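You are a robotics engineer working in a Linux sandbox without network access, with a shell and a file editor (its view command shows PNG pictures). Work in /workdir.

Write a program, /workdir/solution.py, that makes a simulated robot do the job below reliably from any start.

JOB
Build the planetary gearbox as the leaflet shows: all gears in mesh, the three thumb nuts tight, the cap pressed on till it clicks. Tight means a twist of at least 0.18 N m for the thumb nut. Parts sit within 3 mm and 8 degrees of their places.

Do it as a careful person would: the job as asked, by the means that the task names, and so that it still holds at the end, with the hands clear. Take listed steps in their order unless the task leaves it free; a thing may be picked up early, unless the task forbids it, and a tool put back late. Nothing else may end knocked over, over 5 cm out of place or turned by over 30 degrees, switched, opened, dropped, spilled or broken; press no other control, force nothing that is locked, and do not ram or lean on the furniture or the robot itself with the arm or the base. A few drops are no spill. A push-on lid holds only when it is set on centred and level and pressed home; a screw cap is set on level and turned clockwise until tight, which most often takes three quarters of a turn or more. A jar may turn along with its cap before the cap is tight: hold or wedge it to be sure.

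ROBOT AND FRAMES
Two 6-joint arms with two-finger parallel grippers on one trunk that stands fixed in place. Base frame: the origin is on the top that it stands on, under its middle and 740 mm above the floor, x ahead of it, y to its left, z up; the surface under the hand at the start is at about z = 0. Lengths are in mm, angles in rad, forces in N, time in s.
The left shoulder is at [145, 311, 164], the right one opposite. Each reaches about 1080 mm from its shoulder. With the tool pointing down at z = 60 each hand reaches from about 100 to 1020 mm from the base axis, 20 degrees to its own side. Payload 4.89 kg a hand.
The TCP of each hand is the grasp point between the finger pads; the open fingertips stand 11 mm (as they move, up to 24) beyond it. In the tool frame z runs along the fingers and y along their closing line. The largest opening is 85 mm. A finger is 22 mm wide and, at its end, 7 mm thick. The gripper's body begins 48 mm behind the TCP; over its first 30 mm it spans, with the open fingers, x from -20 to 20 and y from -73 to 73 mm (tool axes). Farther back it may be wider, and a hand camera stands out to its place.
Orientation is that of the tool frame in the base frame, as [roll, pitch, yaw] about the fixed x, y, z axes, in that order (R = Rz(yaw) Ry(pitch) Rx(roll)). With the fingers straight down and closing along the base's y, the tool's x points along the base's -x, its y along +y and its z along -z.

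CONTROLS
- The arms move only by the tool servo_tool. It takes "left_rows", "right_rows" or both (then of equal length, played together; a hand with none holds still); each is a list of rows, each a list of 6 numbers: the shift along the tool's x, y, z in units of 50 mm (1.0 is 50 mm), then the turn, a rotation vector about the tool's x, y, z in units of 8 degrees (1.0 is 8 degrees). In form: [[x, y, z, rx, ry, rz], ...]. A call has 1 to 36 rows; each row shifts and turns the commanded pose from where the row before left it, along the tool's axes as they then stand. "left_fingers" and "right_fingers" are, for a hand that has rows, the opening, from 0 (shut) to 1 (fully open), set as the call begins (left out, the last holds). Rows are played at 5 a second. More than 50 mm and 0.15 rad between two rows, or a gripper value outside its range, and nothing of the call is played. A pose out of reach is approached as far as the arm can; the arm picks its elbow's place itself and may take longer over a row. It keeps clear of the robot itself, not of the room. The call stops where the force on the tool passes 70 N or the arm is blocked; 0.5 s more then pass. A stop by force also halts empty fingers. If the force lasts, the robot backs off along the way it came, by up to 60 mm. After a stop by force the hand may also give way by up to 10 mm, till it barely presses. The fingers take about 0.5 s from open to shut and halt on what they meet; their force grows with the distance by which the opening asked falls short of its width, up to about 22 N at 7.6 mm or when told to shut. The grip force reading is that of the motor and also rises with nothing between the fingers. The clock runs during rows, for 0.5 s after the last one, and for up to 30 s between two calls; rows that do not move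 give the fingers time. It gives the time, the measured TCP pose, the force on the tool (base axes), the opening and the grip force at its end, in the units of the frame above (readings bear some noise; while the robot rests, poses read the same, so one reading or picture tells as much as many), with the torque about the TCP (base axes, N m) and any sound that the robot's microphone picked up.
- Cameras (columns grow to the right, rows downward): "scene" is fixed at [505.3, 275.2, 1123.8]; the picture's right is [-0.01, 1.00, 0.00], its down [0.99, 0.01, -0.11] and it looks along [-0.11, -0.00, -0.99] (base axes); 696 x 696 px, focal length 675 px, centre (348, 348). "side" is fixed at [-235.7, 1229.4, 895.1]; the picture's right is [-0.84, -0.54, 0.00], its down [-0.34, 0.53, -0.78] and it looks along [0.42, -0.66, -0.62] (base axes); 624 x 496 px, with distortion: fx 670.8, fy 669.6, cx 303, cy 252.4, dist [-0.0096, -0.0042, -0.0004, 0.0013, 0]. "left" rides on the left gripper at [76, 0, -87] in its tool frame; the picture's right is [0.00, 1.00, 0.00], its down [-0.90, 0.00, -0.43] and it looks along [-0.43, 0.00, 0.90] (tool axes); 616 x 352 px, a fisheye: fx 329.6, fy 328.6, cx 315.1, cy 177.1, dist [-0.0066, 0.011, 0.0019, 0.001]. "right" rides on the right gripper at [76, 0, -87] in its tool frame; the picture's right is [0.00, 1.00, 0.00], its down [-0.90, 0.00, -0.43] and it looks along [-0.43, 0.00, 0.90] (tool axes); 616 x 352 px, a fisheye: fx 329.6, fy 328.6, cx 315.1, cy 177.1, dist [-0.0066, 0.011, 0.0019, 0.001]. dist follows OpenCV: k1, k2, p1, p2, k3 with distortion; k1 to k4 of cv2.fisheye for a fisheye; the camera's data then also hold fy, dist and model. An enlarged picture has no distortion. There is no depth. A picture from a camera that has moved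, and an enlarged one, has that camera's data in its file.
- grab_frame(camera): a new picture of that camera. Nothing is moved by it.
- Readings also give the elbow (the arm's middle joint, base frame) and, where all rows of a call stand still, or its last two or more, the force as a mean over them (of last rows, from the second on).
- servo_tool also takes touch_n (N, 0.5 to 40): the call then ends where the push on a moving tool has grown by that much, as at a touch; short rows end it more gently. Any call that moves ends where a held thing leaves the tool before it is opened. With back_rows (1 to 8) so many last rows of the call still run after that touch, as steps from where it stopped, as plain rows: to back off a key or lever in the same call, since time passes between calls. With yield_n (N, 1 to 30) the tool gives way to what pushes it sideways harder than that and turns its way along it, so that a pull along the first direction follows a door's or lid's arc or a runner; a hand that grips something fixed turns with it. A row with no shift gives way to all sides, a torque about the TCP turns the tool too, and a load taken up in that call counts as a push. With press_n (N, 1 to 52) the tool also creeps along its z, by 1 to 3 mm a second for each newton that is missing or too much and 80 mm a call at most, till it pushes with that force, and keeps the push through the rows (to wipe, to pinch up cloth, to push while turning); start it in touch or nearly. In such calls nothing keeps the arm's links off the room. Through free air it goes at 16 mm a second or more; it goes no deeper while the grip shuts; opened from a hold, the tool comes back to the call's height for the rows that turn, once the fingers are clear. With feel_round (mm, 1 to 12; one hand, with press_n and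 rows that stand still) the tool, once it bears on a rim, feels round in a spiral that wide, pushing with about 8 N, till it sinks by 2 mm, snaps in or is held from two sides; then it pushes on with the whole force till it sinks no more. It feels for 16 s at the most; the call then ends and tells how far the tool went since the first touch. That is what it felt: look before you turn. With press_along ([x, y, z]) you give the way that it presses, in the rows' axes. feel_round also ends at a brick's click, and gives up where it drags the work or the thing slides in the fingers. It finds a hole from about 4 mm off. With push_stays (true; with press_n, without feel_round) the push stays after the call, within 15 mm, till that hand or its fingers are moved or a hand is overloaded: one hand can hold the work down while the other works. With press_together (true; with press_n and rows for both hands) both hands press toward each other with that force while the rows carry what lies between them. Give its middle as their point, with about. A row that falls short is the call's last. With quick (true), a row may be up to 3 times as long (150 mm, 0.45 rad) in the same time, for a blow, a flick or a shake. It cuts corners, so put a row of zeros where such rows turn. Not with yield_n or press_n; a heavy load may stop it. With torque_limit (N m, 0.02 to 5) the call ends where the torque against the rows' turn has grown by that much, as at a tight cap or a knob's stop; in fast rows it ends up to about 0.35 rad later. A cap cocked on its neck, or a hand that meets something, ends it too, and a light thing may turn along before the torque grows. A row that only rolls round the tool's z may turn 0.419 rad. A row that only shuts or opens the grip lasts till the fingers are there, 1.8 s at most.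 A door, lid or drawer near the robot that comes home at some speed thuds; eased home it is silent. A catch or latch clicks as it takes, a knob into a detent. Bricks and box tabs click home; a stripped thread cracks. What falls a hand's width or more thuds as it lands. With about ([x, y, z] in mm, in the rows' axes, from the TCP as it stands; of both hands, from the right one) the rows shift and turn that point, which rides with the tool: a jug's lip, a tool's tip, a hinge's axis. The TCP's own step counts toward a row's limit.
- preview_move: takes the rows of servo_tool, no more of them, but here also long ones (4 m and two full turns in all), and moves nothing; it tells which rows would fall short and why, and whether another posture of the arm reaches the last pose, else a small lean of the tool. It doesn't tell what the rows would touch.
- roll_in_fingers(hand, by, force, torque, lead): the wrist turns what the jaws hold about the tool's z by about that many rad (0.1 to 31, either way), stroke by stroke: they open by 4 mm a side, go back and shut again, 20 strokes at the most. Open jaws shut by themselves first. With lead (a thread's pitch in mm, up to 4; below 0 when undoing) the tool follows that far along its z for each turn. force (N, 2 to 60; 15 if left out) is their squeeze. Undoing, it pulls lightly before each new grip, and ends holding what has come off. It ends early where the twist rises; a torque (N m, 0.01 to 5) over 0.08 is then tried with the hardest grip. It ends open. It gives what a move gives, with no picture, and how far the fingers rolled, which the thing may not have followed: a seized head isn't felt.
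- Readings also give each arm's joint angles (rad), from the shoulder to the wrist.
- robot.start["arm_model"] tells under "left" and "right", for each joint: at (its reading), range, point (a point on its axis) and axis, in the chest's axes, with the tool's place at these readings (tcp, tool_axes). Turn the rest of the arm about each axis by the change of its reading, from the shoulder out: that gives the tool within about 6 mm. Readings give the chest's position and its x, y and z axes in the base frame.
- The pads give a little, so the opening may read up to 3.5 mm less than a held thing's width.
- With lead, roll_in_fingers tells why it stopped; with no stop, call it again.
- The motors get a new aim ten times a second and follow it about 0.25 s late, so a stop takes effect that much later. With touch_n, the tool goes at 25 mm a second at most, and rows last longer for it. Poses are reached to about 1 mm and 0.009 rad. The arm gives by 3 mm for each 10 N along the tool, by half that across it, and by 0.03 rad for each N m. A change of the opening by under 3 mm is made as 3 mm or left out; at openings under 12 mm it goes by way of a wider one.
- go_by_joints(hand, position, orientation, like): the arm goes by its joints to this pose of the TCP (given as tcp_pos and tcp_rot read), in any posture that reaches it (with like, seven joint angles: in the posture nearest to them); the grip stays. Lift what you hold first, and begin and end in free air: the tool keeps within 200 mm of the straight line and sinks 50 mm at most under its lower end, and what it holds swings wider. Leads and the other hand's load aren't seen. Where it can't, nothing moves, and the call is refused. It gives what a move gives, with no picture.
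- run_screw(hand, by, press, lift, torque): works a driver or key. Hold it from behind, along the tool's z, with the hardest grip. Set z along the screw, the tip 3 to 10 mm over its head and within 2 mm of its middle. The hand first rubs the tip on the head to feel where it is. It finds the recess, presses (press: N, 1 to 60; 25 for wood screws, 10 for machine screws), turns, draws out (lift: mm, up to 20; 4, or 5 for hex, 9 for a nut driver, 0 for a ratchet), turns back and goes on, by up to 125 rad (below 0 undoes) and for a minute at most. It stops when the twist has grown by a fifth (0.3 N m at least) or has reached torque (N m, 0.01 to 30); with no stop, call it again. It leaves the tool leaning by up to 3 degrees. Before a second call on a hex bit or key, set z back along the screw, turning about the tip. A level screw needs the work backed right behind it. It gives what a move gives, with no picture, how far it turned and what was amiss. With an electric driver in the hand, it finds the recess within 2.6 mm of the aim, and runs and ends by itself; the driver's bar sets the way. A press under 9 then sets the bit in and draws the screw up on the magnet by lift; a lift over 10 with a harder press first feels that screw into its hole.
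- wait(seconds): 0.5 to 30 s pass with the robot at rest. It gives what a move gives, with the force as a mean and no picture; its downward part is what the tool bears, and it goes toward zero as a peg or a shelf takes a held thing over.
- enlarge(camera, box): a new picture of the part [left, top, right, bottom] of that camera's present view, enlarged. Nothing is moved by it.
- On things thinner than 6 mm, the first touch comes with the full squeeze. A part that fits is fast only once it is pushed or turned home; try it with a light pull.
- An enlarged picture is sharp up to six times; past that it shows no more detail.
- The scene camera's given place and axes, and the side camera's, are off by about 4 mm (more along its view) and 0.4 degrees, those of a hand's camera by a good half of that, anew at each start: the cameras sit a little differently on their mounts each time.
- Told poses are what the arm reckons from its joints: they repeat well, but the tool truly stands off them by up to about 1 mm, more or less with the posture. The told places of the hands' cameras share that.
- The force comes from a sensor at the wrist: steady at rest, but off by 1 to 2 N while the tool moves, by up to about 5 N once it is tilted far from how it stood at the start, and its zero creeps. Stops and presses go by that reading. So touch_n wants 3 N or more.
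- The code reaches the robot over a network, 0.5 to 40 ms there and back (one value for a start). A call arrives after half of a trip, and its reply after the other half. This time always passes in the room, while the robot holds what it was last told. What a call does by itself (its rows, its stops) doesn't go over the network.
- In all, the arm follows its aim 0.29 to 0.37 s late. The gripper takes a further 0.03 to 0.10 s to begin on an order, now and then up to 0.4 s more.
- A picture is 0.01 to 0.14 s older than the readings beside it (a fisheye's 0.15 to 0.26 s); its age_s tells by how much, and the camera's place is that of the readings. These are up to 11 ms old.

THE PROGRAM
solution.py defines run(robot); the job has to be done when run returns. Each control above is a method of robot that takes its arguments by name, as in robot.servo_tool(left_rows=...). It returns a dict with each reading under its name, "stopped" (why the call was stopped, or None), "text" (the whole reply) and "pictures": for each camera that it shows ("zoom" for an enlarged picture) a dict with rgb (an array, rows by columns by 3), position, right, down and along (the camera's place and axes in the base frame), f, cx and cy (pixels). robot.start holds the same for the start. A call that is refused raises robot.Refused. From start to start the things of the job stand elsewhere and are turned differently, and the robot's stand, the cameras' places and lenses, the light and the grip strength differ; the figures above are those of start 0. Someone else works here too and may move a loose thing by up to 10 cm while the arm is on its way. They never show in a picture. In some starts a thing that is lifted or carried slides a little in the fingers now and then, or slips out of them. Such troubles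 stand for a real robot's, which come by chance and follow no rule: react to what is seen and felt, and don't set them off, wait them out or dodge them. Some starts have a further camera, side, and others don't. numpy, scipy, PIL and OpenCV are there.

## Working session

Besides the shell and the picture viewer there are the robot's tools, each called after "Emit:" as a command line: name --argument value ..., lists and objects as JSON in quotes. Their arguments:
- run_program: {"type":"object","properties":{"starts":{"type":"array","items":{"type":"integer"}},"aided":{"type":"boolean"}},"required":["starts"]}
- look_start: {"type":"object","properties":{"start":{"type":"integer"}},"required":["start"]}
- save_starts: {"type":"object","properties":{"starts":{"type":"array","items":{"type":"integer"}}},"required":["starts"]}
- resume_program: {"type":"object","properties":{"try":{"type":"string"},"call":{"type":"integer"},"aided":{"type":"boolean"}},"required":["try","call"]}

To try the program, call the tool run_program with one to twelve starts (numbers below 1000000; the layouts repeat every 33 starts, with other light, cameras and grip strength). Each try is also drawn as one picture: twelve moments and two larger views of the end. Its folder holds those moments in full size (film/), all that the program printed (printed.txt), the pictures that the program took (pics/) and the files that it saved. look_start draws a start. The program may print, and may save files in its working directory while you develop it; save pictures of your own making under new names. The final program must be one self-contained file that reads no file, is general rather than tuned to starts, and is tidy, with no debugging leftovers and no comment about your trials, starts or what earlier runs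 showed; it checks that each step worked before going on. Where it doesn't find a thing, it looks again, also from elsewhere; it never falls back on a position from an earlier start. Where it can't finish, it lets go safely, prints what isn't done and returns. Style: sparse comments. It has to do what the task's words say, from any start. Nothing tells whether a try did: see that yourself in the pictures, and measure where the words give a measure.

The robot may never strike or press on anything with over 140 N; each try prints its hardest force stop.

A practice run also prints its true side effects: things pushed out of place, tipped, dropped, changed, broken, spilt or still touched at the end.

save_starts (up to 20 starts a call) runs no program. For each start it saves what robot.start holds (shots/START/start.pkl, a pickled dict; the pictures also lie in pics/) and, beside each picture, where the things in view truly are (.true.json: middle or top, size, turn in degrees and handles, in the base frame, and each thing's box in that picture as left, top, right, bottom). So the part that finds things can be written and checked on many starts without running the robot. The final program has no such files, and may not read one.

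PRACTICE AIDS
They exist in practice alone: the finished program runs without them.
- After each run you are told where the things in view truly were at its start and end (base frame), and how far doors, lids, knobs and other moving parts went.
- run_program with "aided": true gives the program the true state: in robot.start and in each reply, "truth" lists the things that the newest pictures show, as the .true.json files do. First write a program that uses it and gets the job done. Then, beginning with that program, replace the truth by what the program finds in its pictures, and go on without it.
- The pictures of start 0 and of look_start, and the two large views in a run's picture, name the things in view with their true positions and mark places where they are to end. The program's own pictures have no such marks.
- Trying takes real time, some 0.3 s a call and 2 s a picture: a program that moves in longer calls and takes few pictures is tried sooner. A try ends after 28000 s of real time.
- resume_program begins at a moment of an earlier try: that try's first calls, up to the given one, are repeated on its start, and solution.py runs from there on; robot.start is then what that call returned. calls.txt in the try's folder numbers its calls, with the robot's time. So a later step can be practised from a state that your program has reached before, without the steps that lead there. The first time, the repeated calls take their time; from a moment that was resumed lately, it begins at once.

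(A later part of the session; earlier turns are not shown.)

Emit:
run_program --starts '[34,35,36,38,39,40,42,45,46,48,49,50]'

```text
start 34: the program ran to its end; ended at 746 s after 496 calls; force stops 0; side effects: none; picture: runs/025_start34/film.png
truly, at the start (base frame, mm): gearbox base middle [325.0, 91.0, 54.0], turned -89.0 degrees; ring gear middle [255.0, 263.0, 12.0], turned -93.0 degrees; ring gear middle [258.0, 452.0, 12.0], turned -27.0 degrees; output carrier middle [119.0, 181.0, 24.0], turned -164.0 degrees; middle carrier middle [173.0, -52.0, 20.0], turned -150.0 degrees; planet gear middle [369.0, -137.0, 9.0], turned 149.0 degrees; planet gear middle [444.0, 83.0, 9.0], turned 175.0 degrees; planet gear middle [470.0, -140.0, 9.0], turned -58.0 degrees; planet gear middle [440.0, -260.0, 9.0], turned 110.0 degrees; planet gear middle [280.0, -264.0, 9.0], turned -44.0 degrees; planet gear middle [306.0, -99.0, 9.0], turned -163.0 degrees; sun gear middle [159.0, -150.0, 28.0], turned -136.0 degrees; gearbox lid middle [429.0, 353.0, 8.0], turned -7.0 degrees; ball bearing middle [560.0, 377.0, 4.0], turned -59.0 degrees; ball bearing middle [519.0, 172.0, 4.0], turned -17.0 degrees; gearbox crank middle [592.0, -141.0, 16.0], turned -73.0 degrees
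truly, at the end (base frame, mm): gearbox base middle [325.0, 91.0, 54.0], turned -89.0 degrees; ring gear middle [317.0, 85.0, 59.0], turned 151.0 degrees; ring gear middle [327.0, 91.0, 83.0], turned -89.0 degrees; output carrier middle [313.0, 91.0, 45.0], turned -89.0 degrees; middle carrier middle [313.0, 91.0, 72.0], turned -89.0 degrees; planet gear middle [308.0, 62.0, 61.0], turned -20.0 degrees; planet gear middle [290.0, 90.0, 61.0], turned -135.0 degrees; planet gear middle [470.0, -140.0, 9.0], turned -58.0 degrees; planet gear middle [290.0, 90.0, 85.0], turned -14.0 degrees; planet gear middle [336.0, 65.0, 61.0], turned -136.0 degrees; planet gear middle [335.0, 117.0, 61.0], turned -133.0 degrees; sun gear middle [159.0, -150.0, 28.0], turned -136.0 degrees; gearbox lid middle [429.0, 353.0, 8.0], turned -7.0 degrees; ball bearing middle [320.0, 91.0, 43.0], turned 61.0 degrees; ball bearing middle [519.0, 172.0, 4.0], turned -17.0 degrees; gearbox crank middle [592.0, -141.0, 16.0], turned -73.0 degrees
Stopped because a planet cannot be taken where it lies. Not fitted: planet, planet, sun, lid, bearing, nut, nut, nut, crank, cap

start 35: the program ran to its end; ended at 1755 s after 980 calls; force stops 2, the hardest at 79 N; side effects: none; picture: runs/025_start35/film.png
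truly, at the start (base frame, mm): gearbox base middle [329.0, 64.0, 54.0], turned -83.0 degrees; ring gear middle [249.0, 267.0, 12.0], turned -85.0 degrees; ring gear middle [228.0, 445.0, 12.0], turned 124.0 degrees; output carrier middle [96.0, 46.0, 24.0], turned -82.0 degrees; middle carrier middle [238.0, -226.0, 20.0], turned 166.0 degrees; planet gear middle [203.0, -138.0, 9.0], turned 104.0 degrees; planet gear middle [185.0, 56.0, 9.0], turned -78.0 degrees; planet gear middle [456.0, 93.0, 9.0], turned -70.0 degrees; planet gear middle [476.0, 188.0, 9.0], turned -149.0 degrees; planet gear middle [257.0, -339.0, 9.0], turned 131.0 degrees; planet gear middle [432.0, -211.0, 9.0], turned -140.0 degrees; sun gear middle [338.0, -298.0, 28.0], turned 157.0 degrees; gearbox lid middle [417.0, 312.0, 8.0], turned -24.0 degrees; ball bearing middle [561.0, 462.0, 4.0], turned -110.0 degrees; ball bearing middle [453.0, 485.0, 4.0], turned 109.0 degrees; gearbox crank middle [275.0, -105.0, 16.0], turned 108.0 degrees
truly, at the end (base frame, mm): gearbox base middle [313.0, 64.0, 54.0], turned -84.0 degrees; ring gear middle [304.0, 69.0, 59.0], turned 36.0 degrees; ring gear middle [305.0, 70.0, 83.0], turned 36.0 degrees; output carrier middle [312.0, 70.0, 45.0], turned 155.0 degrees; middle carrier middle [312.0, 70.0, 72.0], turned 152.0 degrees; planet gear middle [279.0, 61.0, 61.0], turned 82.0 degrees; planet gear middle [326.0, 39.0, 61.0], turned -159.0 degrees; planet gear middle [325.0, 38.0, 85.0], turned 26.0 degrees; planet gear middle [321.0, 90.0, 61.0], turned 54.0 degrees; planet gear middle [279.0, 63.0, 85.0], turned 118.0 degrees; planet gear middle [323.0, 90.0, 85.0], turned 88.0 degrees; sun gear middle [309.0, 64.0, 104.0], turned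 -158.0 degrees; gearbox lid middle [305.0, 58.0, 102.0], turned 156.0 degrees; ball bearing middle [308.0, 64.0, 109.0], turned 77.0 degrees; ball bearing middle [308.0, 64.0, 43.0], turned 36.0 degrees; gearbox crank middle [275.0, -105.0, 16.0], turned 108.0 degrees
Stopped because the nut is stuck on something. Not fitted: nut, crank, cap

start 36: the program ran to its end; ended at 447 s after 209 calls; force stops 0; side effects: none; picture: runs/025_start36/film.png
truly, at the start (base frame, mm): gearbox base middle [410.0, -6.0, 54.0], turned 21.0 degrees; ring gear middle [145.0, 111.0, 12.0], turned 33.0 degrees; ring gear middle [365.0, 326.0, 12.0], turned 153.0 degrees; output carrier middle [467.0, -175.0, 24.0], turned 60.0 degrees; middle carrier middle [357.0, -288.0, 20.0], turned 101.0 degrees; planet gear middle [254.0, -112.0, 9.0], turned -74.0 degrees; planet gear middle [108.0, -132.0, 9.0], turned -84.0 degrees; planet gear middle [38.0, -213.0, 9.0], turned 125.0 degrees; planet gear middle [430.0, -275.0, 9.0], turned -103.0 degrees; planet gear middle [165.0, -246.0, 9.0], turned 31.0 degrees; planet gear middle [245.0, -24.0, 9.0], turned -32.0 degrees; sun gear middle [260.0, -170.0, 28.0], turned 106.0 degrees; gearbox lid middle [629.0, 354.0, 8.0], turned -109.0 degrees; ball bearing middle [433.0, 183.0, 4.0], turned 71.0 degrees; ball bearing middle [318.0, 190.0, 4.0], turned -84.0 degrees; gearbox crank middle [229.0, -339.0, 16.0], turned -152.0 degrees
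truly, at the end (base frame, mm): gearbox base middle [410.0, -6.0, 54.0], turned 21.0 degrees; ring gear middle [145.0, 111.0, 12.0], turned 33.0 degrees; ring gear middle [365.0, 326.0, 12.0], turned 153.0 degrees; output carrier middle [417.0, -5.0, 45.0], turned 139.0 degrees; middle carrier middle [357.0, -288.0, 20.0], turned 101.0 degrees; planet gear middle [254.0, -112.0, 9.0], turned -74.0 degrees; planet gear middle [108.0, -132.0, 9.0], turned -84.0 degrees; planet gear middle [38.0, -213.0, 9.0], turned 125.0 degrees; planet gear middle [430.0, -275.0, 9.0], turned -103.0 degrees; planet gear middle [165.0, -246.0, 9.0], turned 31.0 degrees; planet gear middle [245.0, -24.0, 9.0], turned -32.0 degrees; sun gear middle [260.0, -170.0, 28.0], turned 106.0 degrees; gearbox lid middle [629.0, 354.0, 8.0], turned -109.0 degrees; ball bearing middle [433.0, 183.0, 4.0], turned 71.0 degrees; ball bearing middle [412.0, -11.0, 43.0], turned -88.0 degrees; gearbox crank middle [229.0, -339.0, 16.0], turned -152.0 degrees
Stopped because a output carrier cannot be taken where it lies. Not fitted: output carrier, ring, planet, planet, planet, middle carrier, ring, planet, planet, planet, sun, lid, bearing, nut, nut, nut, crank, cap

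start 38: the program ran to its end; ended at 1326 s after 707 calls; force stops 1, the hardest at 70 N; side effects: none; picture: runs/025_start38/film.png
truly, at the start (base frame, mm): gearbox base middle [270.0, 50.0, 54.0], turned -90.0 degrees; ring gear middle [199.0, 220.0, 12.0], turned 26.0 degrees; ring gear middle [258.0, 408.0, 12.0], turned -32.0 degrees; output carrier middle [118.0, 67.0, 24.0], turned -94.0 degrees; middle carrier middle [324.0, -237.0, 20.0], turned -89.0 degrees; planet gear middle [327.0, -312.0, 9.0], turned -12.0 degrees; planet gear middle [89.0, -18.0, 9.0], turned 149.0 degrees; planet gear middle [265.0, -330.0, 9.0], turned 40.0 degrees; planet gear middle [385.0, 114.0, 9.0], turned -67.0 degrees; planet gear middle [161.0, -77.0, 9.0], turned -77.0 degrees; planet gear middle [193.0, -198.0, 9.0], turned 130.0 degrees; sun gear middle [285.0, -427.0, 28.0], turned 77.0 degrees; gearbox lid middle [375.0, 263.0, 8.0], turned 0.0 degrees; ball bearing middle [513.0, 469.0, 4.0], turned 6.0 degrees; ball bearing middle [489.0, 407.0, 4.0], turned 28.0 degrees; gearbox crank middle [275.0, -69.0, 16.0], turned -163.0 degrees
truly, at the end (base frame, mm): 
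Stopped because the fingers met something at the lid. Not fitted: lid, bearing, nut, nut, nut, crank, cap

start 39: the program ran to its end; ended at 1807 s after 793 calls; force stops 0; side effects: none; picture: runs/025_start39/film.png
truly, at the start (base frame, mm): gearbox base middle [312.0, -97.0, 54.0], turned 94.0 degrees; ring gear middle [143.0, 33.0, 12.0], turned -3.0 degrees; ring gear middle [620.0, 226.0, 12.0], turned -97.0 degrees; output carrier middle [396.0, -296.0, 24.0], turned 176.0 degrees; middle carrier middle [404.0, -579.0, 20.0], turned 107.0 degrees; planet gear middle [173.0, -104.0, 9.0], turned -119.0 degrees; planet gear middle [364.0, -381.0, 9.0], turned 8.0 degrees; planet gear middle [225.0, -230.0, 9.0], turned -138.0 degrees; planet gear middle [445.0, -414.0, 9.0], turned 92.0 degrees; planet gear middle [297.0, -390.0, 9.0], turned -60.0 degrees; planet gear middle [540.0, -453.0, 9.0], turned -118.0 degrees; sun gear middle [302.0, -272.0, 28.0], turned 112.0 degrees; gearbox lid middle [354.0, 93.0, 8.0], turned -43.0 degrees; ball bearing middle [244.0, 280.0, 4.0], turned -161.0 degrees; ball bearing middle [265.0, 221.0, 4.0], turned -95.0 degrees; gearbox crank middle [471.0, -358.0, 16.0], turned -175.0 degrees
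truly, at the end (base frame, mm): gearbox base middle [312.0, -98.0, 54.0], turned 93.0 degrees; ring gear middle [310.0, -98.0, 59.0], turned 93.0 degrees; ring gear middle [320.0, -92.0, 83.0], turned -27.0 degrees; output carrier middle [313.0, -92.0, 45.0], turned -148.0 degrees; middle carrier middle [313.0, -104.0, 72.0], turned -30.0 degrees; planet gear middle [303.0, -124.0, 61.0], turned 109.0 degrees; planet gear middle [301.0, -73.0, 61.0], turned 109.0 degrees; planet gear middle [302.0, -72.0, 85.0], turned -37.0 degrees; planet gear middle [347.0, -97.0, 61.0], turned 80.0 degrees; planet gear middle [302.0, -124.0, 85.0], turned 173.0 degrees; planet gear middle [347.0, -98.0, 85.0], turned 54.0 degrees; sun gear middle [317.0, -98.0, 104.0], turned 141.0 degrees; gearbox lid middle [320.0, -92.0, 102.0], turned -27.0 degrees; ball bearing middle [317.0, -98.0, 109.0], turned 82.0 degrees; ball bearing middle [317.0, -98.0, 43.0], turned -33.0 degrees; gearbox crank middle [320.0, -81.0, 128.0], turned 81.0 degrees
Stopped because the left arm cannot work there. Not fitted: cap

start 40: the program ran to its end; ended at 524 s after 337 calls; force stops 0; side effects: none; picture: runs/025_start40/film.png
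truly, at the start (base frame, mm): gearbox base middle [374.0, 18.0, 54.0], turned -77.0 degrees; ring gear middle [170.0, 184.0, 12.0], turned -10.0 degrees; ring gear middle [303.0, 355.0, 12.0], turned 166.0 degrees; output carrier middle [588.0, -298.0, 24.0], turned -23.0 degrees; middle carrier middle [312.0, -420.0, 20.0], turned -83.0 degrees; planet gear middle [401.0, -260.0, 9.0], turned -165.0 degrees; planet gear middle [179.0, 52.0, 9.0], turned 114.0 degrees; planet gear middle [104.0, -68.0, 9.0], turned -4.0 degrees; planet gear middle [224.0, -156.0, 9.0], turned 165.0 degrees; planet gear middle [453.0, -396.0, 9.0], turned -58.0 degrees; planet gear middle [232.0, -95.0, 9.0], turned 117.0 degrees; sun gear middle [192.0, -286.0, 28.0], turned 117.0 degrees; gearbox lid middle [574.0, 344.0, 8.0], turned 149.0 degrees; ball bearing middle [436.0, 201.0, 4.0], turned -55.0 degrees; ball bearing middle [296.0, 176.0, 4.0], turned 113.0 degrees; gearbox crank middle [40.0, -129.0, 16.0], turned -121.0 degrees
truly, at the end (base frame, mm): gearbox base middle [374.0, 18.0, 54.0], turned -77.0 degrees; ring gear middle [367.0, 11.0, 59.0], turned 163.0 degrees; ring gear middle [316.0, 301.0, 12.0], turned 158.0 degrees; output carrier middle [361.0, 16.0, 45.0], turned -78.0 degrees; middle carrier middle [312.0, -420.0, 20.0], turned -83.0 degrees; planet gear middle [401.0, -260.0, 9.0], turned -165.0 degrees; planet gear middle [378.0, 46.0, 61.0], turned -33.0 degrees; planet gear middle [347.0, 36.0, 61.0], turned -177.0 degrees; planet gear middle [339.0, 12.0, 61.0], turned 120.0 degrees; planet gear middle [453.0, -396.0, 9.0], turned -58.0 degrees; planet gear middle [232.0, -95.0, 9.0], turned 117.0 degrees; sun gear middle [192.0, -286.0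, 28.0], turned 117.0 degrees; gearbox lid middle [574.0, 344.0, 8.0], turned 149.0 degrees; ball bearing middle [436.0, 201.0, 4.0], turned -55.0 degrees; ball bearing middle [369.0, 17.0, 43.0], turned -175.0 degrees; gearbox crank middle [40.0, -129.0, 16.0], turned -121.0 degrees
Stopped because a planet cannot be taken where it lies. Not fitted: planet, middle carrier, ring, planet, planet, planet, sun, lid, bearing, nut, nut, nut, crank, cap

start 42: the program ran to its end; ended at 880 s after 481 calls; force stops 0; side effects: none; picture: runs/025_start42/film.png
truly, at the start (base frame, mm): gearbox base middle [311.0, 199.0, 54.0], turned -93.0 degrees; ring gear middle [216.0, 376.0, 12.0], turned 9.0 degrees; ring gear middle [189.0, 559.0, 12.0], turned 132.0 degrees; output carrier middle [481.0, 7.0, 24.0], turned 114.0 degrees; middle carrier middle [474.0, 107.0, 20.0], turned 10.0 degrees; planet gear middle [273.0, 53.0, 9.0], turned 105.0 degrees; planet gear middle [155.0, 202.0, 9.0], turned 164.0 degrees; planet gear middle [285.0, -119.0, 9.0], turned -98.0 degrees; planet gear middle [358.0, -29.0, 9.0], turned -110.0 degrees; planet gear middle [131.0, 116.0, 9.0], turned 81.0 degrees; planet gear middle [406.0, -112.0, 9.0], turned 152.0 degrees; sun gear middle [512.0, -96.0, 28.0], turned -116.0 degrees; gearbox lid middle [393.0, 420.0, 8.0], turned -66.0 degrees; ball bearing middle [386.0, 567.0, 4.0], turned 51.0 degrees; ball bearing middle [633.0, 474.0, 4.0], turned -121.0 degrees; gearbox crank middle [165.0, -82.0, 16.0], turned -150.0 degrees
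truly, at the end (base frame, mm): gearbox base middle [313.0, 200.0, 54.0], turned -93.0 degrees; ring gear middle [306.0, 206.0, 59.0], turned 27.0 degrees; ring gear middle [316.0, -32.0, 12.0], turned 164.0 degrees; output carrier middle [301.0, 202.0, 45.0], turned -94.0 degrees; middle carrier middle [334.0, -32.0, 21.0], turned -77.0 degrees; planet gear middle [325.0, 226.0, 61.0], turned -48.0 degrees; planet gear middle [311.0, -37.0, 32.0], turned 130.0 degrees; planet gear middle [361.0, -51.0, 38.0], turned 8.0 degrees; planet gear middle [279.0, 203.0, 61.0], turned 46.0 degrees; planet gear middle [322.0, 174.0, 61.0], turned 162.0 degrees; planet gear middle [349.0, -1.0, 34.0], turned -95.0 degrees; sun gear middle [306.0, -2.0, 28.0], turned 40.0 degrees; gearbox lid middle [393.0, 420.0, 8.0], turned -66.0 degrees; ball bearing middle [308.0, 201.0, 43.0], turned 111.0 degrees; ball bearing middle [633.0, 474.0, 4.0], turned -121.0 degrees; gearbox crank middle [165.0, -82.0, 16.0], turned -150.0 degrees
Stopped because the gearbox is not where it was. Not fitted: sun, lid, bearing, nut, nut, nut, crank, cap

start 45: the program ran to its end; ended at 863 s after 537 calls; force stops 0; side effects: none; picture: runs/025_start45/film.png
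truly, at the start (base frame, mm): gearbox base middle [242.0, 178.0, 54.0], turned -89.0 degrees; ring gear middle [517.0, 431.0, 12.0], turned -165.0 degrees; ring gear middle [313.0, 457.0, 12.0], turned -41.0 degrees; output carrier middle [368.0, -50.0, 30.0], turned -90.0 degrees; middle carrier middle [458.0, -235.0, 20.0], turned 80.0 degrees; planet gear middle [248.0, -246.0, 9.0], turned 153.0 degrees; planet gear middle [329.0, -368.0, 9.0], turned 46.0 degrees; planet gear middle [408.0, -327.0, 9.0], turned 16.0 degrees; planet gear middle [135.0, -120.0, 9.0], turned -124.0 degrees; planet gear middle [360.0, -149.0, 9.0], turned 16.0 degrees; planet gear middle [135.0, -254.0, 9.0], turned -169.0 degrees; sun gear middle [270.0, -59.0, 28.0], turned -78.0 degrees; gearbox lid middle [407.0, 123.0, 8.0], turned 100.0 degrees; ball bearing middle [399.0, 234.0, 4.0], turned -146.0 degrees; ball bearing middle [482.0, 308.0, 4.0], turned 57.0 degrees; gearbox crank middle [226.0, -365.0, 16.0], turned -63.0 degrees
truly, at the end (base frame, mm): gearbox base middle [242.0, 178.0, 54.0], turned -89.0 degrees; ring gear middle [234.0, 172.0, 83.0], turned 151.0 degrees; ring gear middle [234.0, 172.0, 59.0], turned 151.0 degrees; output carrier middle [240.0, 184.0, 45.0], turned 152.0 degrees; middle carrier middle [229.0, 177.0, 72.0], turned -87.0 degrees; planet gear middle [207.0, 176.0, 85.0], turned -78.0 degrees; planet gear middle [207.0, 176.0, 61.0], turned -165.0 degrees; planet gear middle [254.0, 153.0, 85.0], turned -79.0 degrees; planet gear middle [253.0, 152.0, 61.0], turned -14.0 degrees; planet gear middle [251.0, 204.0, 61.0], turned -135.0 degrees; planet gear middle [250.0, 205.0, 85.0], turned 71.0 degrees; sun gear middle [237.0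, 178.0, 104.0], turned 101.0 degrees; gearbox lid middle [127.0, 204.0, 16.0], turned 158.0 degrees; ball bearing middle [237.0, 178.0, 43.0], turned 79.0 degrees; ball bearing middle [236.0, 178.0, 98.0], turned 162.0 degrees; gearbox crank middle [226.0, -365.0, 16.0], turned -63.0 degrees
Stopped because a bearing cannot be taken where it lies. Not fitted: bearing, nut, nut, nut, crank, cap

start 46: the program ran to its end; ended at 1369 s after 766 calls; force stops 0; side effects: none; picture: runs/025_start46/film.png
truly, at the start (base frame, mm): gearbox base middle [323.0, 46.0, 54.0], turned -91.0 degrees; ring gear middle [161.0, 275.0, 12.0], turned 1.0 degrees; ring gear middle [282.0, 420.0, 12.0], turned -1.0 degrees; output carrier middle [482.0, 60.0, 24.0], turned 144.0 degrees; middle carrier middle [359.0, -290.0, 20.0], turned -147.0 degrees; planet gear middle [104.0, 107.0, 9.0], turned -10.0 degrees; planet gear middle [116.0, -48.0, 9.0], turned 173.0 degrees; planet gear middle [510.0, -163.0, 9.0], turned 31.0 degrees; planet gear middle [183.0, 79.0, 9.0], turned 162.0 degrees; planet gear middle [123.0, -217.0, 9.0], turned 74.0 degrees; planet gear middle [185.0, 4.0, 9.0], turned 0.0 degrees; sun gear middle [452.0, -99.0, 28.0], turned -26.0 degrees; gearbox lid middle [464.0, 283.0, 8.0], turned -52.0 degrees; ball bearing middle [519.0, 411.0, 4.0], turned -3.0 degrees; ball bearing middle [473.0, 460.0, 4.0], turned 41.0 degrees; gearbox crank middle [514.0, -279.0, 16.0], turned 104.0 degrees
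truly, at the end (base frame, mm): gearbox base middle [324.0, 45.0, 54.0], turned -91.0 degrees; ring gear middle [316.0, 51.0, 83.0], turned 29.0 degrees; ring gear middle [316.0, 40.0, 59.0], turned 149.0 degrees; output carrier middle [312.0, 46.0, 45.0], turned -90.0 degrees; middle carrier middle [324.0, 40.0, 72.0], turned 34.0 degrees; planet gear middle [289.0, 45.0, 61.0], turned -46.0 degrees; planet gear middle [336.0, 21.0, 85.0], turned -118.0 degrees; planet gear middle [332.0, 73.0, 85.0], turned -147.0 degrees; planet gear middle [334.0, 20.0, 61.0], turned -108.0 degrees; planet gear middle [289.0, 44.0, 85.0], turned 35.0 degrees; planet gear middle [334.0, 72.0, 61.0], turned -138.0 degrees; sun gear middle [320.0, 46.0, 104.0], turned 173.0 degrees; gearbox lid middle [316.0, 51.0, 102.0], turned 29.0 degrees; ball bearing middle [319.0, 46.0, 43.0], turned 10.0 degrees; ball bearing middle [319.0, 46.0, 109.0], turned 27.0 degrees; gearbox crank middle [326.0, 30.0, 128.0], turned -67.0 degrees
Stopped because the fingers met something at the cap. Not fitted: cap

start 48: the program ran to its end; ended at 600 s after 378 calls; force stops 0; side effects: none; picture: runs/025_start48/film.png
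truly, at the start (base frame, mm): gearbox base middle [278.0, 145.0, 54.0], turned -88.0 degrees; ring gear middle [223.0, 304.0, 12.0], turned -89.0 degrees; ring gear middle [263.0, 471.0, 12.0], turned -158.0 degrees; output carrier middle [215.0, -257.0, 24.0], turned -95.0 degrees; middle carrier middle [418.0, -285.0, 20.0], turned 72.0 degrees; planet gear middle [425.0, 204.0, 9.0], turned 69.0 degrees; planet gear middle [397.0, 28.0, 9.0], turned 125.0 degrees; planet gear middle [108.0, 152.0, 9.0], turned -89.0 degrees; planet gear middle [127.0, -42.0, 9.0], turned -107.0 degrees; planet gear middle [60.0, 91.0, 9.0], turned -158.0 degrees; planet gear middle [497.0, -82.0, 9.0], turned 40.0 degrees; sun gear middle [119.0, -186.0, 28.0], turned 2.0 degrees; gearbox lid middle [396.0, 306.0, 8.0], turned 87.0 degrees; ball bearing middle [442.0, 427.0, 4.0], turned -116.0 degrees; ball bearing middle [488.0, 512.0, 4.0], turned 99.0 degrees; gearbox crank middle [248.0, 6.0, 16.0], turned 94.0 degrees
truly, at the end (base frame, mm): gearbox base middle [278.0, 144.0, 54.0], turned -88.0 degrees; ring gear middle [269.0, 138.0, 83.0], turned 153.0 degrees; ring gear middle [279.0, 144.0, 59.0], turned -87.0 degrees; output carrier middle [277.0, 137.0, 45.0], turned 33.0 degrees; middle carrier middle [265.0, 144.0, 72.0], turned -90.0 degrees; planet gear middle [286.0, 170.0, 61.0], turned -100.0 degrees; planet gear middle [397.0, 28.0, 9.0], turned 125.0 degrees; planet gear middle [242.0, 142.0, 61.0], turned 78.0 degrees; planet gear middle [256.0, 172.0, 62.0], turned -99.0 degrees; planet gear middle [288.0, 119.0, 61.0], turned -72.0 degrees; planet gear middle [497.0, -82.0, 9.0], turned 40.0 degrees; sun gear middle [119.0, -186.0, 28.0], turned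 2.0 degrees; gearbox lid middle [396.0, 306.0, 8.0], turned 87.0 degrees; ball bearing middle [273.0, 144.0, 43.0], turned 6.0 degrees; ball bearing middle [488.0, 512.0, 4.0], turned 99.0 degrees; gearbox crank middle [248.0, 6.0, 16.0], turned 94.0 degrees
Stopped because a planet cannot be taken where it lies. Not fitted: planet, planet, planet, sun, lid, bearing, nut, nut, nut, crank, cap

start 49: the program ran to its end; ended at 726 s after 454 calls; force stops 0; side effects: none; picture: runs/025_start49/film.png
truly, at the start (base frame, mm): gearbox base middle [300.0, -9.0, 54.0], turned -97.0 degrees; ring gear middle [104.0, 125.0, 12.0], turned -82.0 degrees; ring gear middle [237.0, 330.0, 12.0], turned 57.0 degrees; output carrier middle [448.0, 82.0, 24.0], turned -13.0 degrees; middle carrier middle [336.0, -274.0, 20.0], turned -133.0 degrees; planet gear middle [508.0, -12.0, 9.0], turned -18.0 degrees; planet gear middle [224.0, -427.0, 9.0], turned 156.0 degrees; planet gear middle [135.0, 0.0, 9.0], turned -93.0 degrees; planet gear middle [459.0, -447.0, 9.0], turned -131.0 degrees; planet gear middle [423.0, -337.0, 9.0], turned 74.0 degrees; planet gear middle [489.0, -201.0, 9.0], turned -115.0 degrees; sun gear middle [213.0, -147.0, 28.0], turned -159.0 degrees; gearbox lid middle [583.0, 296.0, 8.0], turned -178.0 degrees; ball bearing middle [413.0, 366.0, 4.0], turned -93.0 degrees; ball bearing middle [325.0, 192.0, 4.0], turned -36.0 degrees; gearbox crank middle [32.0, -235.0, 16.0], turned 52.0 degrees
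truly, at the end (base frame, mm): gearbox base middle [300.0, -9.0, 54.0], turned -97.0 degrees; ring gear middle [292.0, -2.0, 59.0], turned 23.0 degrees; ring gear middle [293.0, -2.0, 83.0], turned 23.0 degrees; output carrier middle [298.0, -16.0, 45.0], turned 23.0 degrees; middle carrier middle [298.0, -16.0, 72.0], turned 20.0 degrees; planet gear middle [315.0, 14.0, 85.0], turned 14.0 degrees; planet gear middle [273.0, -33.0, 62.0], turned -18.0 degrees; planet gear middle [313.0, 15.0, 61.0], turned 100.0 degrees; planet gear middle [307.0, -36.0, 61.0], turned 128.0 degrees; planet gear middle [266.0, -5.0, 61.0], turned -142.0 degrees; planet gear middle [306.0, -37.0, 85.0], turned -166.0 degrees; sun gear middle [213.0, -147.0, 28.0], turned -159.0 degrees; gearbox lid middle [583.0, 296.0, 8.0], turned -178.0 degrees; ball bearing middle [413.0, 366.0, 4.0], turned -93.0 degrees; ball bearing middle [295.0, -8.0, 43.0], turned -160.0 degrees; gearbox crank middle [32.0, -235.0, 16.0], turned 52.0 degrees
Stopped because a planet cannot be taken where it lies. Not fitted: planet, sun, lid, bearing, nut, nut, nut, crank, cap

start 50: the program ran to its end; ended at 1007 s after 557 calls; force stops 0; side effects: none; picture: runs/025_start50/film.png
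truly, at the start (base frame, mm): gearbox base middle [205.0, 98.0, 54.0], turned -92.0 degrees; ring gear middle [197.0, 256.0, 12.0], turned -92.0 degrees; ring gear middle [272.0, 458.0, 12.0], turned 72.0 degrees; output carrier middle [358.0, 127.0, 24.0], turned 24.0 degrees; middle carrier middle [477.0, -242.0, 20.0], turned 9.0 degrees; planet gear middle [82.0, -123.0, 9.0], turned -108.0 degrees; planet gear middle [292.0, -118.0, 9.0], turned 95.0 degrees; planet gear middle [331.0, 46.0, 9.0], turned -126.0 degrees; planet gear middle [505.0, -34.0, 9.0], turned 104.0 degrees; planet gear middle [499.0, -111.0, 9.0], turned 83.0 degrees; planet gear middle [416.0, -155.0, 9.0], turned -79.0 degrees; sun gear middle [387.0, -310.0, 28.0], turned 118.0 degrees; gearbox lid middle [461.0, 279.0, 8.0], turned -20.0 degrees; ball bearing middle [471.0, 428.0, 4.0], turned -170.0 degrees; ball bearing middle [400.0, 528.0, 4.0], turned 143.0 degrees; gearbox crank middle [195.0, -231.0, 16.0], turned 26.0 degrees
truly, at the end (base frame, mm): gearbox base middle [205.0, 98.0, 54.0], turned -91.0 degrees; ring gear middle [197.0, 104.0, 83.0], turned 28.0 degrees; ring gear middle [207.0, 98.0, 59.0], turned -91.0 degrees; output carrier middle [193.0, 98.0, 45.0], turned -91.0 degrees; middle carrier middle [205.0, 105.0, 72.0], turned 148.0 degrees; planet gear middle [215.0, 72.0, 61.0], turned -137.0 degrees; planet gear middle [170.0, 99.0, 61.0], turned -137.0 degrees; planet gear middle [216.0, 124.0, 61.0], turned -106.0 degrees; planet gear middle [181.0, 72.0, 61.0], turned -38.0 degrees; planet gear middle [499.0, -111.0, 9.0], turned 83.0 degrees; planet gear middle [171.0, 99.0, 85.0], turned -134.0 degrees; sun gear middle [387.0, -310.0, 28.0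], turned 118.0 degrees; gearbox lid middle [461.0, 279.0, 8.0], turned -20.0 degrees; ball bearing middle [200.0, 98.0, 43.0], turned -90.0 degrees; ball bearing middle [400.0, 528.0, 4.0], turned 143.0 degrees; gearbox crank middle [195.0, -231.0, 16.0], turned 26.0 degrees
Stopped because a planet cannot be taken where it lies. Not fitted: planet, planet, sun, lid, bearing, nut, nut, nut, crank, cap
```

```bash
cd /workdir; for s in 34 35 36 38 39 40 42 45 46 48 49 50; do echo "## $s"; grep -E "STEP|SABOTAGE|TROUBLE|rummage|tight|bring out|put down" runs/025_start$s/log.txt | awk '{ $1=""; print }' | awk '/STEP/{st=$3" "$4; next} {print st":"$0}' | cut -c1-118 | uniq -c | awk '{k=$2" "$4" "$5" "$6" "$7" "$8; if ($4=="rummage") k=$2" "$4; if (c[k]++<2) print}' | sed 's/^ *1 //' ; done
```

```text
## 34
0 bearing: TROUBLE the left arm did not get there: stopped in row 17 (left hand): the held thing left the tool; the co
3 planet: SABOTAGE [-32.21 14.15 -0. ]
3 planet: TROUBLE dropped on purpose
8 planet: SABOTAGE [ 21.09 -78.2 -0. ]
8 planet: TROUBLE dropped on purpose
8 planet: rummage 162 planet 0.66 [311.63 6.67 8.04] 31.01
9 planet: SABOTAGE [-16.43 -13.36 -0. ]
9 planet: TROUBLE dropped on purpose
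9 planet: rummage 182 planet 0.59 [305.89 54.04 62.41] 87.8
9 planet: bring out planet left 6.46 [ 46.36 -12.42 0. ]
9 planet: TROUBLE a planet cannot be taken where it lies
9 planet: rummage 191 planet 0.58 [305.78 54.04 61.53] 87.65
9 planet: bring out planet left 6.32 [ 41.57 -24. 0. ]
9 planet: TROUBLE a planet cannot be taken where it lies
9 planet: bring out planet left 6.3 [ 41.57 -24. 0. ]
9 planet: bring out planet left 6.42 [ 41.57 -24. 0. ]
9 planet: bring out planet left 6.65 [ 46.36 -12.42 0. ]
9 planet: bring out planet left 5.63 [ 33.94 -33.94 0. ]
9 planet: bring out planet left 6.32 [ 41.57 -24. 0. ]
9 planet: bring out planet left 6.36 [ 41.57 -24. 0. ]
9 planet: bring out planet left 6.8 [ 46.36 -12.42 0. ]
9 planet: bring out planet left 6.65 [ 46.36 -12.42 0. ]
9 planet: bring out planet left 6.67 [ 41.57 -24. 0. ]
## 35
0 bearing: SABOTAGE [-1.06 8.83 -0. ]
0 bearing: TROUBLE dropped on purpose
0 bearing: rummage 61 bearing 0.9 [303.03 86.76 17.42] 166.82
0 bearing: bring out bearing left 13126.28 [-41.57 -24. 0. ]
0 bearing: TROUBLE a bearing cannot be taken where it lies
0 bearing: rummage 66 bearing 0.9 [303.5 86.86 13.75] 164.19
0 bearing: bring out bearing left 12776.94 [-12.42 -46.36 0. ]
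0 bearing: TROUBLE a bearing cannot be taken where it lies
0 bearing: bring out bearing left 12908.44 [-12.42 -46.36 0. ]
0 bearing: bring out bearing left 12979.67 [-12.42 -46.36 0. ]
0 bearing: bring out bearing left 12777.09 [-12.42 -46.36 0. ]
0 bearing: bring out bearing left 13126.82 [-24. -41.57 0. ]
2 ring: SABOTAGE [-17.69 -71.6 -0. ]
2 ring: TROUBLE dropped on purpose
2 ring: rummage 122 ring 0.72 [271.15 6.51 26.47] 30.07
3 planet: SABOTAGE [ 0.57 28.03 -0. ]
3 planet: TROUBLE dropped on purpose
3 planet: rummage 140 planet 0.75 [350.03 66.74 46.87] 18.18
3 planet: bring out planet left 1.59 [ -8.28 -30.91 0. ]
3 planet: TROUBLE the fingers met something at the planet
3 planet: bring out planet left 1.24 [-12.42 -46.36 0. ]
3 planet: put down planet 0.19 [158.95 83.77 35.32]
5 planet: TROUBLE the planet could not be lifted: stopped in row 9 (right hand): the held thing left the tool; the com
8 planet: SABOTAGE [ 53.4 -27. -0. ]
8 planet: TROUBLE dropped on purpose
8 planet: rummage 205 planet 0.31 [293.84 65.83 19.6 ] 88.04
8 planet: rummage 208 planet 0.36 [336.97 87.33 41.22] 93.27
10 planet: bring out planet right 2097.68 [ 24. -41.57 0. ]
10 planet: TROUBLE a planet cannot be taken where it lies
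10 planet: rummage 277 planet 0.49 [560.78 17.61 10.93] 59.39
10 planet: bring out planet left 0.66 [ 8.28 30.91 -0. ]
10 planet: put down planet 0.48 [ 392.03 -122.46 37.63]
14 nut: SABOTAGE [ 7.61 -15.14 -0. ]
14 nut: TROUBLE dropped on purpose
14 nut: tight [0.1 0.18 0.19 0.09 0.29 0.07 0.17 0.28 0.21 0.31 0.4 ] nutyaw 14.19 z 94.55 score 0.19 hand -121.98
15 nut: tight [0.03 0.15 0.13 0.18 0.26 0.29 0.3 0.08 0.03 0.26 0.27 0.36 0.36 0.12] nutyaw 8.02 z 105.71 score 0.18 h
16 nut: bring out nut left 2.44 [ 12.25 -29.56 0. ]
16 nut: put down nut 0.47 [ 426.46 -117.59 33.69]
16 nut: SABOTAGE [ 7.96 122.99 -0. ]
16 nut: TROUBLE dropped on purpose
16 nut: rummage 360 nut 0.89 [305.05 133.71 6.52] 9.8
16 nut: bring out nut left 1.54 [-44.35 18.37 0. ]
16 nut: TROUBLE the fingers met something at the nut
16 nut: bring out nut right 0.88 [-44.35 18.37 0. ]
16 nut: TROUBLE the right arm has no clear way
16 nut: bring out nut right 0.88 [-44.35 18.37 0. ]
16 nut: TROUBLE the right arm did not get there: stopped in row 25 (right hand): the force on the tool passed its limi
16 nut: bring out nut left 0.98 [-14.78 6.12 0. ]
16 nut: TROUBLE the fingers met something at the nut
16 nut: bring out nut left 1.32 [-14.78 6.12 0. ]
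16 nut: bring out nut left 3.21 [-29.56 12.25 0. ]
16 nut: TROUBLE a nut cannot be taken where it lies
16 nut: rummage 372 nut 0.94 [277.94 96.42 99.62] 10.17
      6 16 nut: TROUBLE the nut is stuck on something
## 36
1 output: SABOTAGE [-0. 0. -0.]
1 output: TROUBLE dropped on purpose
1 output: rummage 76 output carrier 0.93 [410.21 -9.26 77.2 ] 175.16
1 output: bring out output carrier right 9964.45 [-48. 0. 0.]
1 output: TROUBLE a output carrier cannot be taken where it lies
1 output: rummage 80 output carrier 0.93 [410.07 -8.93 77.17] 174.86
1 output: bring out output carrier right 9844.76 [-48. 0. 0.]
1 output: TROUBLE a output carrier cannot be taken where it lies
## 38
0 bearing: bring out bearing left 0.14 [ 4.14 -15.45 0. ]
0 bearing: put down bearing 0.22 [447.07 351.05 28.56]
      2 0 bearing: TROUBLE the bearing did not go in
0 bearing: put down bearing 0.28 [474.58 350.01 26.61]
      3 0 bearing: TROUBLE the bearing did not go in
0 bearing: put down bearing 0.28 [473.83 349.89 26.7 ]
6 middle: SABOTAGE [-0. 0. -0.]
6 middle: TROUBLE dropped on purpose
6 middle: rummage 145 middle carrier 0.83 [265.6 49.37 52.28] 0.59
7 ring: SABOTAGE [23.2 61.43 -0. ]
7 ring: TROUBLE dropped on purpose
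7 ring: TROUBLE the ring did not go in
7 ring: put down ring 0.9 [476.98 349.68 32.51]
      2 7 ring: TROUBLE the ring did not go in
10 planet: TROUBLE the gearbox is not where it was
10 planet: put down planet 0.38 [ 174.79 -123.99 36.9 ]
12 lid: SABOTAGE [-48.61 -55.22 -0. ]
12 lid: TROUBLE dropped on purpose
      3 12 lid: TROUBLE the fingers missed the lid
12 lid: TROUBLE the lid has been moved
      7 12 lid: TROUBLE the fingers met something at the lid
## 39
14 nut: tight [0.05 0.01 0.05 0.12 0.16 0.13 0.18 0.34 0.42 0.1 0.37] nutyaw 21.6 z 99.11 score 0.85 hand -122.5
15 nut: TROUBLE the nut is not seated
15 nut: tight [-0.03 0.1 0.06 0.1 0.09 0.14 0.36 0.36 0.08 0.26 0.3 ] nutyaw 5.38 z 98.65 score 0.41 hand -107.31
16 nut: TROUBLE the nut is not seated
16 nut: tight [ 0.03 0.04 -0.03 0.02 0.04 0.04 0.02 0.03 0.02 0.03 0.02 0.05 0.01 0.02 0.04] nutyaw 1.84 z 100.15 scor
16 nut: TROUBLE the nut is not seated
16 nut: tight [0.19 0.29 0.37 0.44 0.32] nutyaw 27.25 z 98.97 score 0.79 hand 176.36
18 cap: bring out cap left 0.45 [-15.45 4.14 0. ]
18 cap: TROUBLE the left arm cannot work there
18 cap: bring out cap right 0.51 [-46.36 12.42 0. ]
18 cap: TROUBLE the right arm cannot work there
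18 cap: bring out cap right 0.51 [-46.36 12.42 0. ]
18 cap: TROUBLE the right arm cannot work there
18 cap: bring out cap left 0.69 [-46.36 12.42 0. ]
18 cap: TROUBLE the left arm cannot work there
18 cap: bring out cap left 1.01 [-16. 27.71 0. ]
18 cap: bring out cap left 1.04 [-27.71 -16. 0. ]
18 cap: bring out cap left 1.13 [-12.42 46.36 0. ]
18 cap: TROUBLE the left arm did not get there: out of reach
18 cap: bring out cap left 1.16 [-33.94 -33.94 0. ]
18 cap: bring out cap right 1.49 [-41.57 -24. 0. ]
18 cap: bring out cap left 1.18 [-15.45 4.14 0. ]
18 cap: bring out cap right 0.86 [-41.57 24. 0. ]
18 cap: TROUBLE the right arm has no clear way
18 cap: bring out cap left 1.01 [-46.36 12.42 0. ]
18 cap: bring out cap left 1.04 [-27.71 -16. 0. ]
18 cap: bring out cap left 1.13 [-12.42 46.36 0. ]
18 cap: TROUBLE the left arm did not get there: out of reach
18 cap: bring out cap left 1.16 [-33.94 -33.94 0. ]
18 cap: bring out cap right 1.24 [-41.57 -24. 0. ]
18 cap: bring out cap left 1.18 [-15.45 4.14 0. ]
18 cap: bring out cap right 0.86 [-41.57 24. 0. ]
18 cap: bring out cap right 1.24 [-41.57 -24. 0. ]
## 40
2 ring: TROUBLE the ring could not be lifted: stopped in row 9 (left hand): the held thing left the tool; the commande
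5 planet: SABOTAGE [-23.64 52.97 -0. ]
5 planet: TROUBLE dropped on purpose
5 planet: rummage 118 planet 0.77 [377.61 46.27 55.98] 169.04
5 planet: bring out planet right 6423.77 [ -0. -48. 0.]
5 planet: TROUBLE a planet cannot be taken where it lies
5 planet: rummage 125 planet 0.67 [338.88 10.84 54.49] 172.98
5 planet: bring out planet left 7559.9 [41.57 24. -0. ]
5 planet: TROUBLE a planet cannot be taken where it lies
5 planet: bring out planet right 6458.69 [ -0. -48. 0.]
5 planet: bring out planet right 6284.32 [ -0. -48. 0.]
5 planet: bring out planet right 5969.35 [ -0. -48. 0.]
5 planet: bring out planet right 6397.32 [ -0. -48. 0.]
5 planet: bring out planet right 6357.42 [ -0. -48. 0.]
5 planet: bring out planet right 6590.91 [ -0. -48. 0.]
5 planet: bring out planet right 6473.4 [ -0. -48. 0.]
5 planet: bring out planet right 6224.2 [ -0. -48. 0.]
5 planet: bring out planet right 6367.52 [ -0. -48. 0.]
## 42
7 ring: bring out ring left 0.06 [-5.47 15.04 0. ]
7 ring: put down ring 1.0 [ 555.13 -180.16 34.4 ]
11 sun: SABOTAGE [ 38.14 -10.39 -0. ]
11 sun: TROUBLE dropped on purpose
11 sun: rummage 165 sun 0.53 [344.54 193.03 83.76] 58.62
11 sun: bring out sun right 1.63 [16. 27.71 -0. ]
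11 sun: TROUBLE the fingers met something at the sun
11 sun: bring out sun left 2.81 [27.71 16. -0. ]
11 sun: TROUBLE the sun does not sit in the fingers as it did
11 sun: put down sun 0.3 [296.11 6.61 49.36]
11 sun: TROUBLE the sun has been moved
11 sun: TROUBLE the gearbox is not where it was
11 sun: put down sun 0.3 [299.48 0.58 45.24]
      7 11 sun: TROUBLE the gearbox is not where it was
## 45
10 planet: SABOTAGE [ 85.53 -51.28 -0. ]
10 planet: TROUBLE dropped on purpose
10 planet: bring out planet left 0.12 [13.86 8. -0. ]
10 planet: put down planet 0.24 [173.65 2.45 26.35]
12 lid: SABOTAGE [-10.89 13.23 -0. ]
12 lid: TROUBLE dropped on purpose
12 lid: rummage 172 lid 0.65 [236.94 178.22 88.29] 1.23
13 bearing: TROUBLE the bearing is not seated
13 bearing: TROUBLE the bearing is not where it was seen
13 bearing: rummage 191 bearing 0.86 [240.94 182.88 65.21] 160.66
13 bearing: bring out bearing left 3042.54 [33.94 33.94 -0. ]
13 bearing: TROUBLE a bearing cannot be taken where it lies
13 bearing: rummage 197 bearing 0.86 [239.37 181.23 75.09] 160.65
13 bearing: bring out bearing left 2049.96 [ 46.36 -12.42 0. ]
13 bearing: TROUBLE a bearing cannot be taken where it lies
13 bearing: bring out bearing left 1871.02 [ 46.36 -12.42 0. ]
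13 bearing: bring out bearing left 1685.91 [ 46.36 -12.42 0. ]
13 bearing: bring out bearing left 1991.77 [46.36 12.42 -0. ]
13 bearing: bring out bearing left 1764.73 [46.36 12.42 -0. ]
13 bearing: bring out bearing left 149.11 [ 33.94 -33.94 0. ]
13 bearing: bring out bearing left 1976.92 [ 46.36 -12.42 0. ]
13 bearing: bring out bearing left 2081.55 [48. -0. 0.]
13 bearing: bring out bearing left 1351.44 [ 46.36 -12.42 0. ]
## 46
0 bearing: bring out bearing left 0.15 [13.86 -8. 0. ]
0 bearing: put down bearing 0.2 [345.6 225.07 29.08]
10 planet: SABOTAGE [ 0. 0. -0.]
10 planet: TROUBLE dropped on purpose
10 planet: rummage 149 planet 0.75 [288.88 46.04 72.86] 0.13
13 bearing: bring out bearing left 0.21 [15.45 -4.14 0. ]
13 bearing: TROUBLE the bearing is not where it was seen
13 bearing: bring out bearing left 0.11 [15.45 -4.14 0. ]
13 bearing: put down bearing 0.17 [396.47 324.12 29.34]
14 nut: tight [-0.08 0.15 0.16 0.03 0.2 0.33 0.32 0.06 0.42] nutyaw 44.31 z 98.64 score 0.85 hand -153.32
15 nut: tight [0.1 0.18 0.09 0.25 0.31 0.18 0.39 0.41] nutyaw 28.1 z 98.91 score 0.89 hand -167.99
16 nut: tight [-0.06 0.27 0.36 0.44 0.16 0.31] nutyaw 33.95 z 99.19 score 0.88 hand -168.79
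17 crank: TROUBLE the crank is not seated
18 cap: SABOTAGE [-21.9 -22.69 -0. ]
18 cap: TROUBLE dropped on purpose
18 cap: rummage 250 cap 0.84 [298.16 22.95 98.76] 4.67
18 cap: bring out cap left 2.07 [-30.91 8.28 0. ]
18 cap: TROUBLE the fingers met something at the cap
18 cap: bring out cap left 2.15 [ 8. -13.86 0. ]
18 cap: TROUBLE the fingers met something at the cap
18 cap: bring out cap left 2.11 [ 8. -13.86 0. ]
18 cap: bring out cap left 2.08 [ 8. -13.86 0. ]
18 cap: bring out cap left 2.12 [-15.45 4.14 0. ]
18 cap: bring out cap left 2.19 [-15.45 4.14 0. ]
18 cap: bring out cap left 2.15 [ 8. -13.86 0. ]
18 cap: bring out cap left 2.08 [ 8. -13.86 0. ]
18 cap: bring out cap left 2.17 [48. -0. 0.]
18 cap: bring out cap left 2.2 [-30.91 8.28 0. ]
18 cap: bring out cap left 2.4 [ 0. -0. 0.]
## 48
8 planet: SABOTAGE [-19.48 68.01 -0. ]
8 planet: TROUBLE dropped on purpose
8 planet: rummage 131 planet 0.53 [251.14 177.1 56.41] 56.0
8 planet: bring out planet left 3.96 [-27.71 -16. 0. ]
8 planet: TROUBLE a planet cannot be taken where it lies
8 planet: rummage 137 planet 0.55 [251.34 177.07 57.26] 56.52
8 planet: bring out planet left 3.86 [-27.71 -16. 0. ]
8 planet: TROUBLE a planet cannot be taken where it lies
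8 planet: bring out planet left 3.35 [-27.71 -16. 0. ]
8 planet: bring out planet left 4.24 [-27.71 -16. 0. ]
8 planet: bring out planet left 3.61 [-27.71 -16. 0. ]
8 planet: bring out planet left 3.78 [-27.71 -16. 0. ]
8 planet: bring out planet left 3.69 [-27.71 -16. 0. ]
8 planet: bring out planet left 4.01 [-27.71 -16. 0. ]
8 planet: bring out planet left 3.8 [-27.71 -16. 0. ]
8 planet: bring out planet left 4.25 [-41.57 -24. 0. ]
8 planet: bring out planet left 4.21 [-27.71 -16. 0. ]
## 49
0 bearing: TROUBLE the bearing is not where it was seen
      4 10 planet: TROUBLE the left arm has no clear way
10 planet: bring out planet right 0.2 [-22.63 22.63 0. ]
10 planet: put down planet 0.18 [ 397.94 -357.77 36.99]
10 planet: SABOTAGE [-12.6 -2.72 -0. ]
10 planet: TROUBLE dropped on purpose
10 planet: rummage 155 planet 0.6 [276.57 -24.33 67.02] 84.64
10 planet: bring out planet left 3.78 [-48. 0. 0.]
10 planet: TROUBLE a planet cannot be taken where it lies
10 planet: rummage 165 planet 0.59 [276.58 -24.3 67.12] 84.75
10 planet: bring out planet left 3.64 [-48. 0. 0.]
10 planet: TROUBLE a planet cannot be taken where it lies
10 planet: bring out planet left 3.64 [-27.71 16. 0. ]
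10 planet: bring out planet right 3.46 [-41.57 24. 0. ]
10 planet: bring out planet left 3.39 [-41.57 24. 0. ]
10 planet: bring out planet left 3.58 [-41.57 24. 0. ]
10 planet: bring out planet left 3.78 [-41.57 24. 0. ]
10 planet: bring out planet left 3.66 [-41.57 24. 0. ]
10 planet: bring out planet left 3.71 [-27.71 16. 0. ]
10 planet: bring out planet left 3.7 [-41.57 24. 0. ]
## 50
0 bearing: SABOTAGE [ 15.24 -11.81 -0. ]
0 bearing: TROUBLE dropped on purpose
0 bearing: rummage 63 bearing 0.95 [216.76 87.03 40.63] 11.25
0 bearing: TROUBLE the bearing did not go in
0 bearing: put down bearing 0.23 [324.39 225.51 25.03]
0 bearing: TROUBLE the bearing could not be lifted: stopped in row 8 (left hand): the held thing left the tool; the co
3 planet: SABOTAGE [-85.58 4.64 -0. ]
3 planet: TROUBLE dropped on purpose
3 planet: rummage 112 planet 0.57 [126.92 75.95 8.32] 50.22
3 planet: bring out planet left 0.25 [ 8.28 30.91 -0. ]
3 planet: put down planet 0.24 [367.86 151.98 36.75]
6 middle: SABOTAGE [-66.58 18.83 -0. ]
6 middle: TROUBLE dropped on purpose
6 middle: rummage 151 middle carrier 0.49 [145.67 157.27 29.83] 96.82
6 middle: bring out middle carrier left 1.64 [-24. 41.57 0. ]
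6 middle: put down middle carrier 0.38 [160.09 -94.69 52.63]
9 planet: SABOTAGE [-38.18 -16.38 -0. ]
9 planet: TROUBLE dropped on purpose
9 planet: rummage 191 planet 0.62 [170.37 103.84 56.74] 159.09
9 planet: bring out planet right 3647.54 [-24. -41.57 0. ]
9 planet: TROUBLE a planet cannot be taken where it lies
9 planet: rummage 196 planet 0.57 [177.07 65.93 58.63] 86.2
9 planet: bring out planet left 6.2 [ 24. -41.57 0. ]
9 planet: TROUBLE a planet cannot be taken where it lies
9 planet: bring out planet left 6.01 [ 24. -41.57 0. ]
9 planet: bring out planet right 2705.88 [ 24. -41.57 0. ]
9 planet: bring out planet left 7.98 [ 24. -41.57 0. ]
9 planet: bring out planet right 3764.3 [-24. -41.57 0. ]
9 planet: bring out planet left 5.91 [ 33.94 -33.94 0. ]
9 planet: bring out planet left 7.55 [ 24. -41.57 0. ]
9 planet: bring out planet left 5.73 [ 33.94 -33.94 0. ]
9 planet: bring out planet left 6.16 [ 24. -41.57 0. ]
9 planet: bring out planet left 7.52 [ 24. -41.57 0. ]
```

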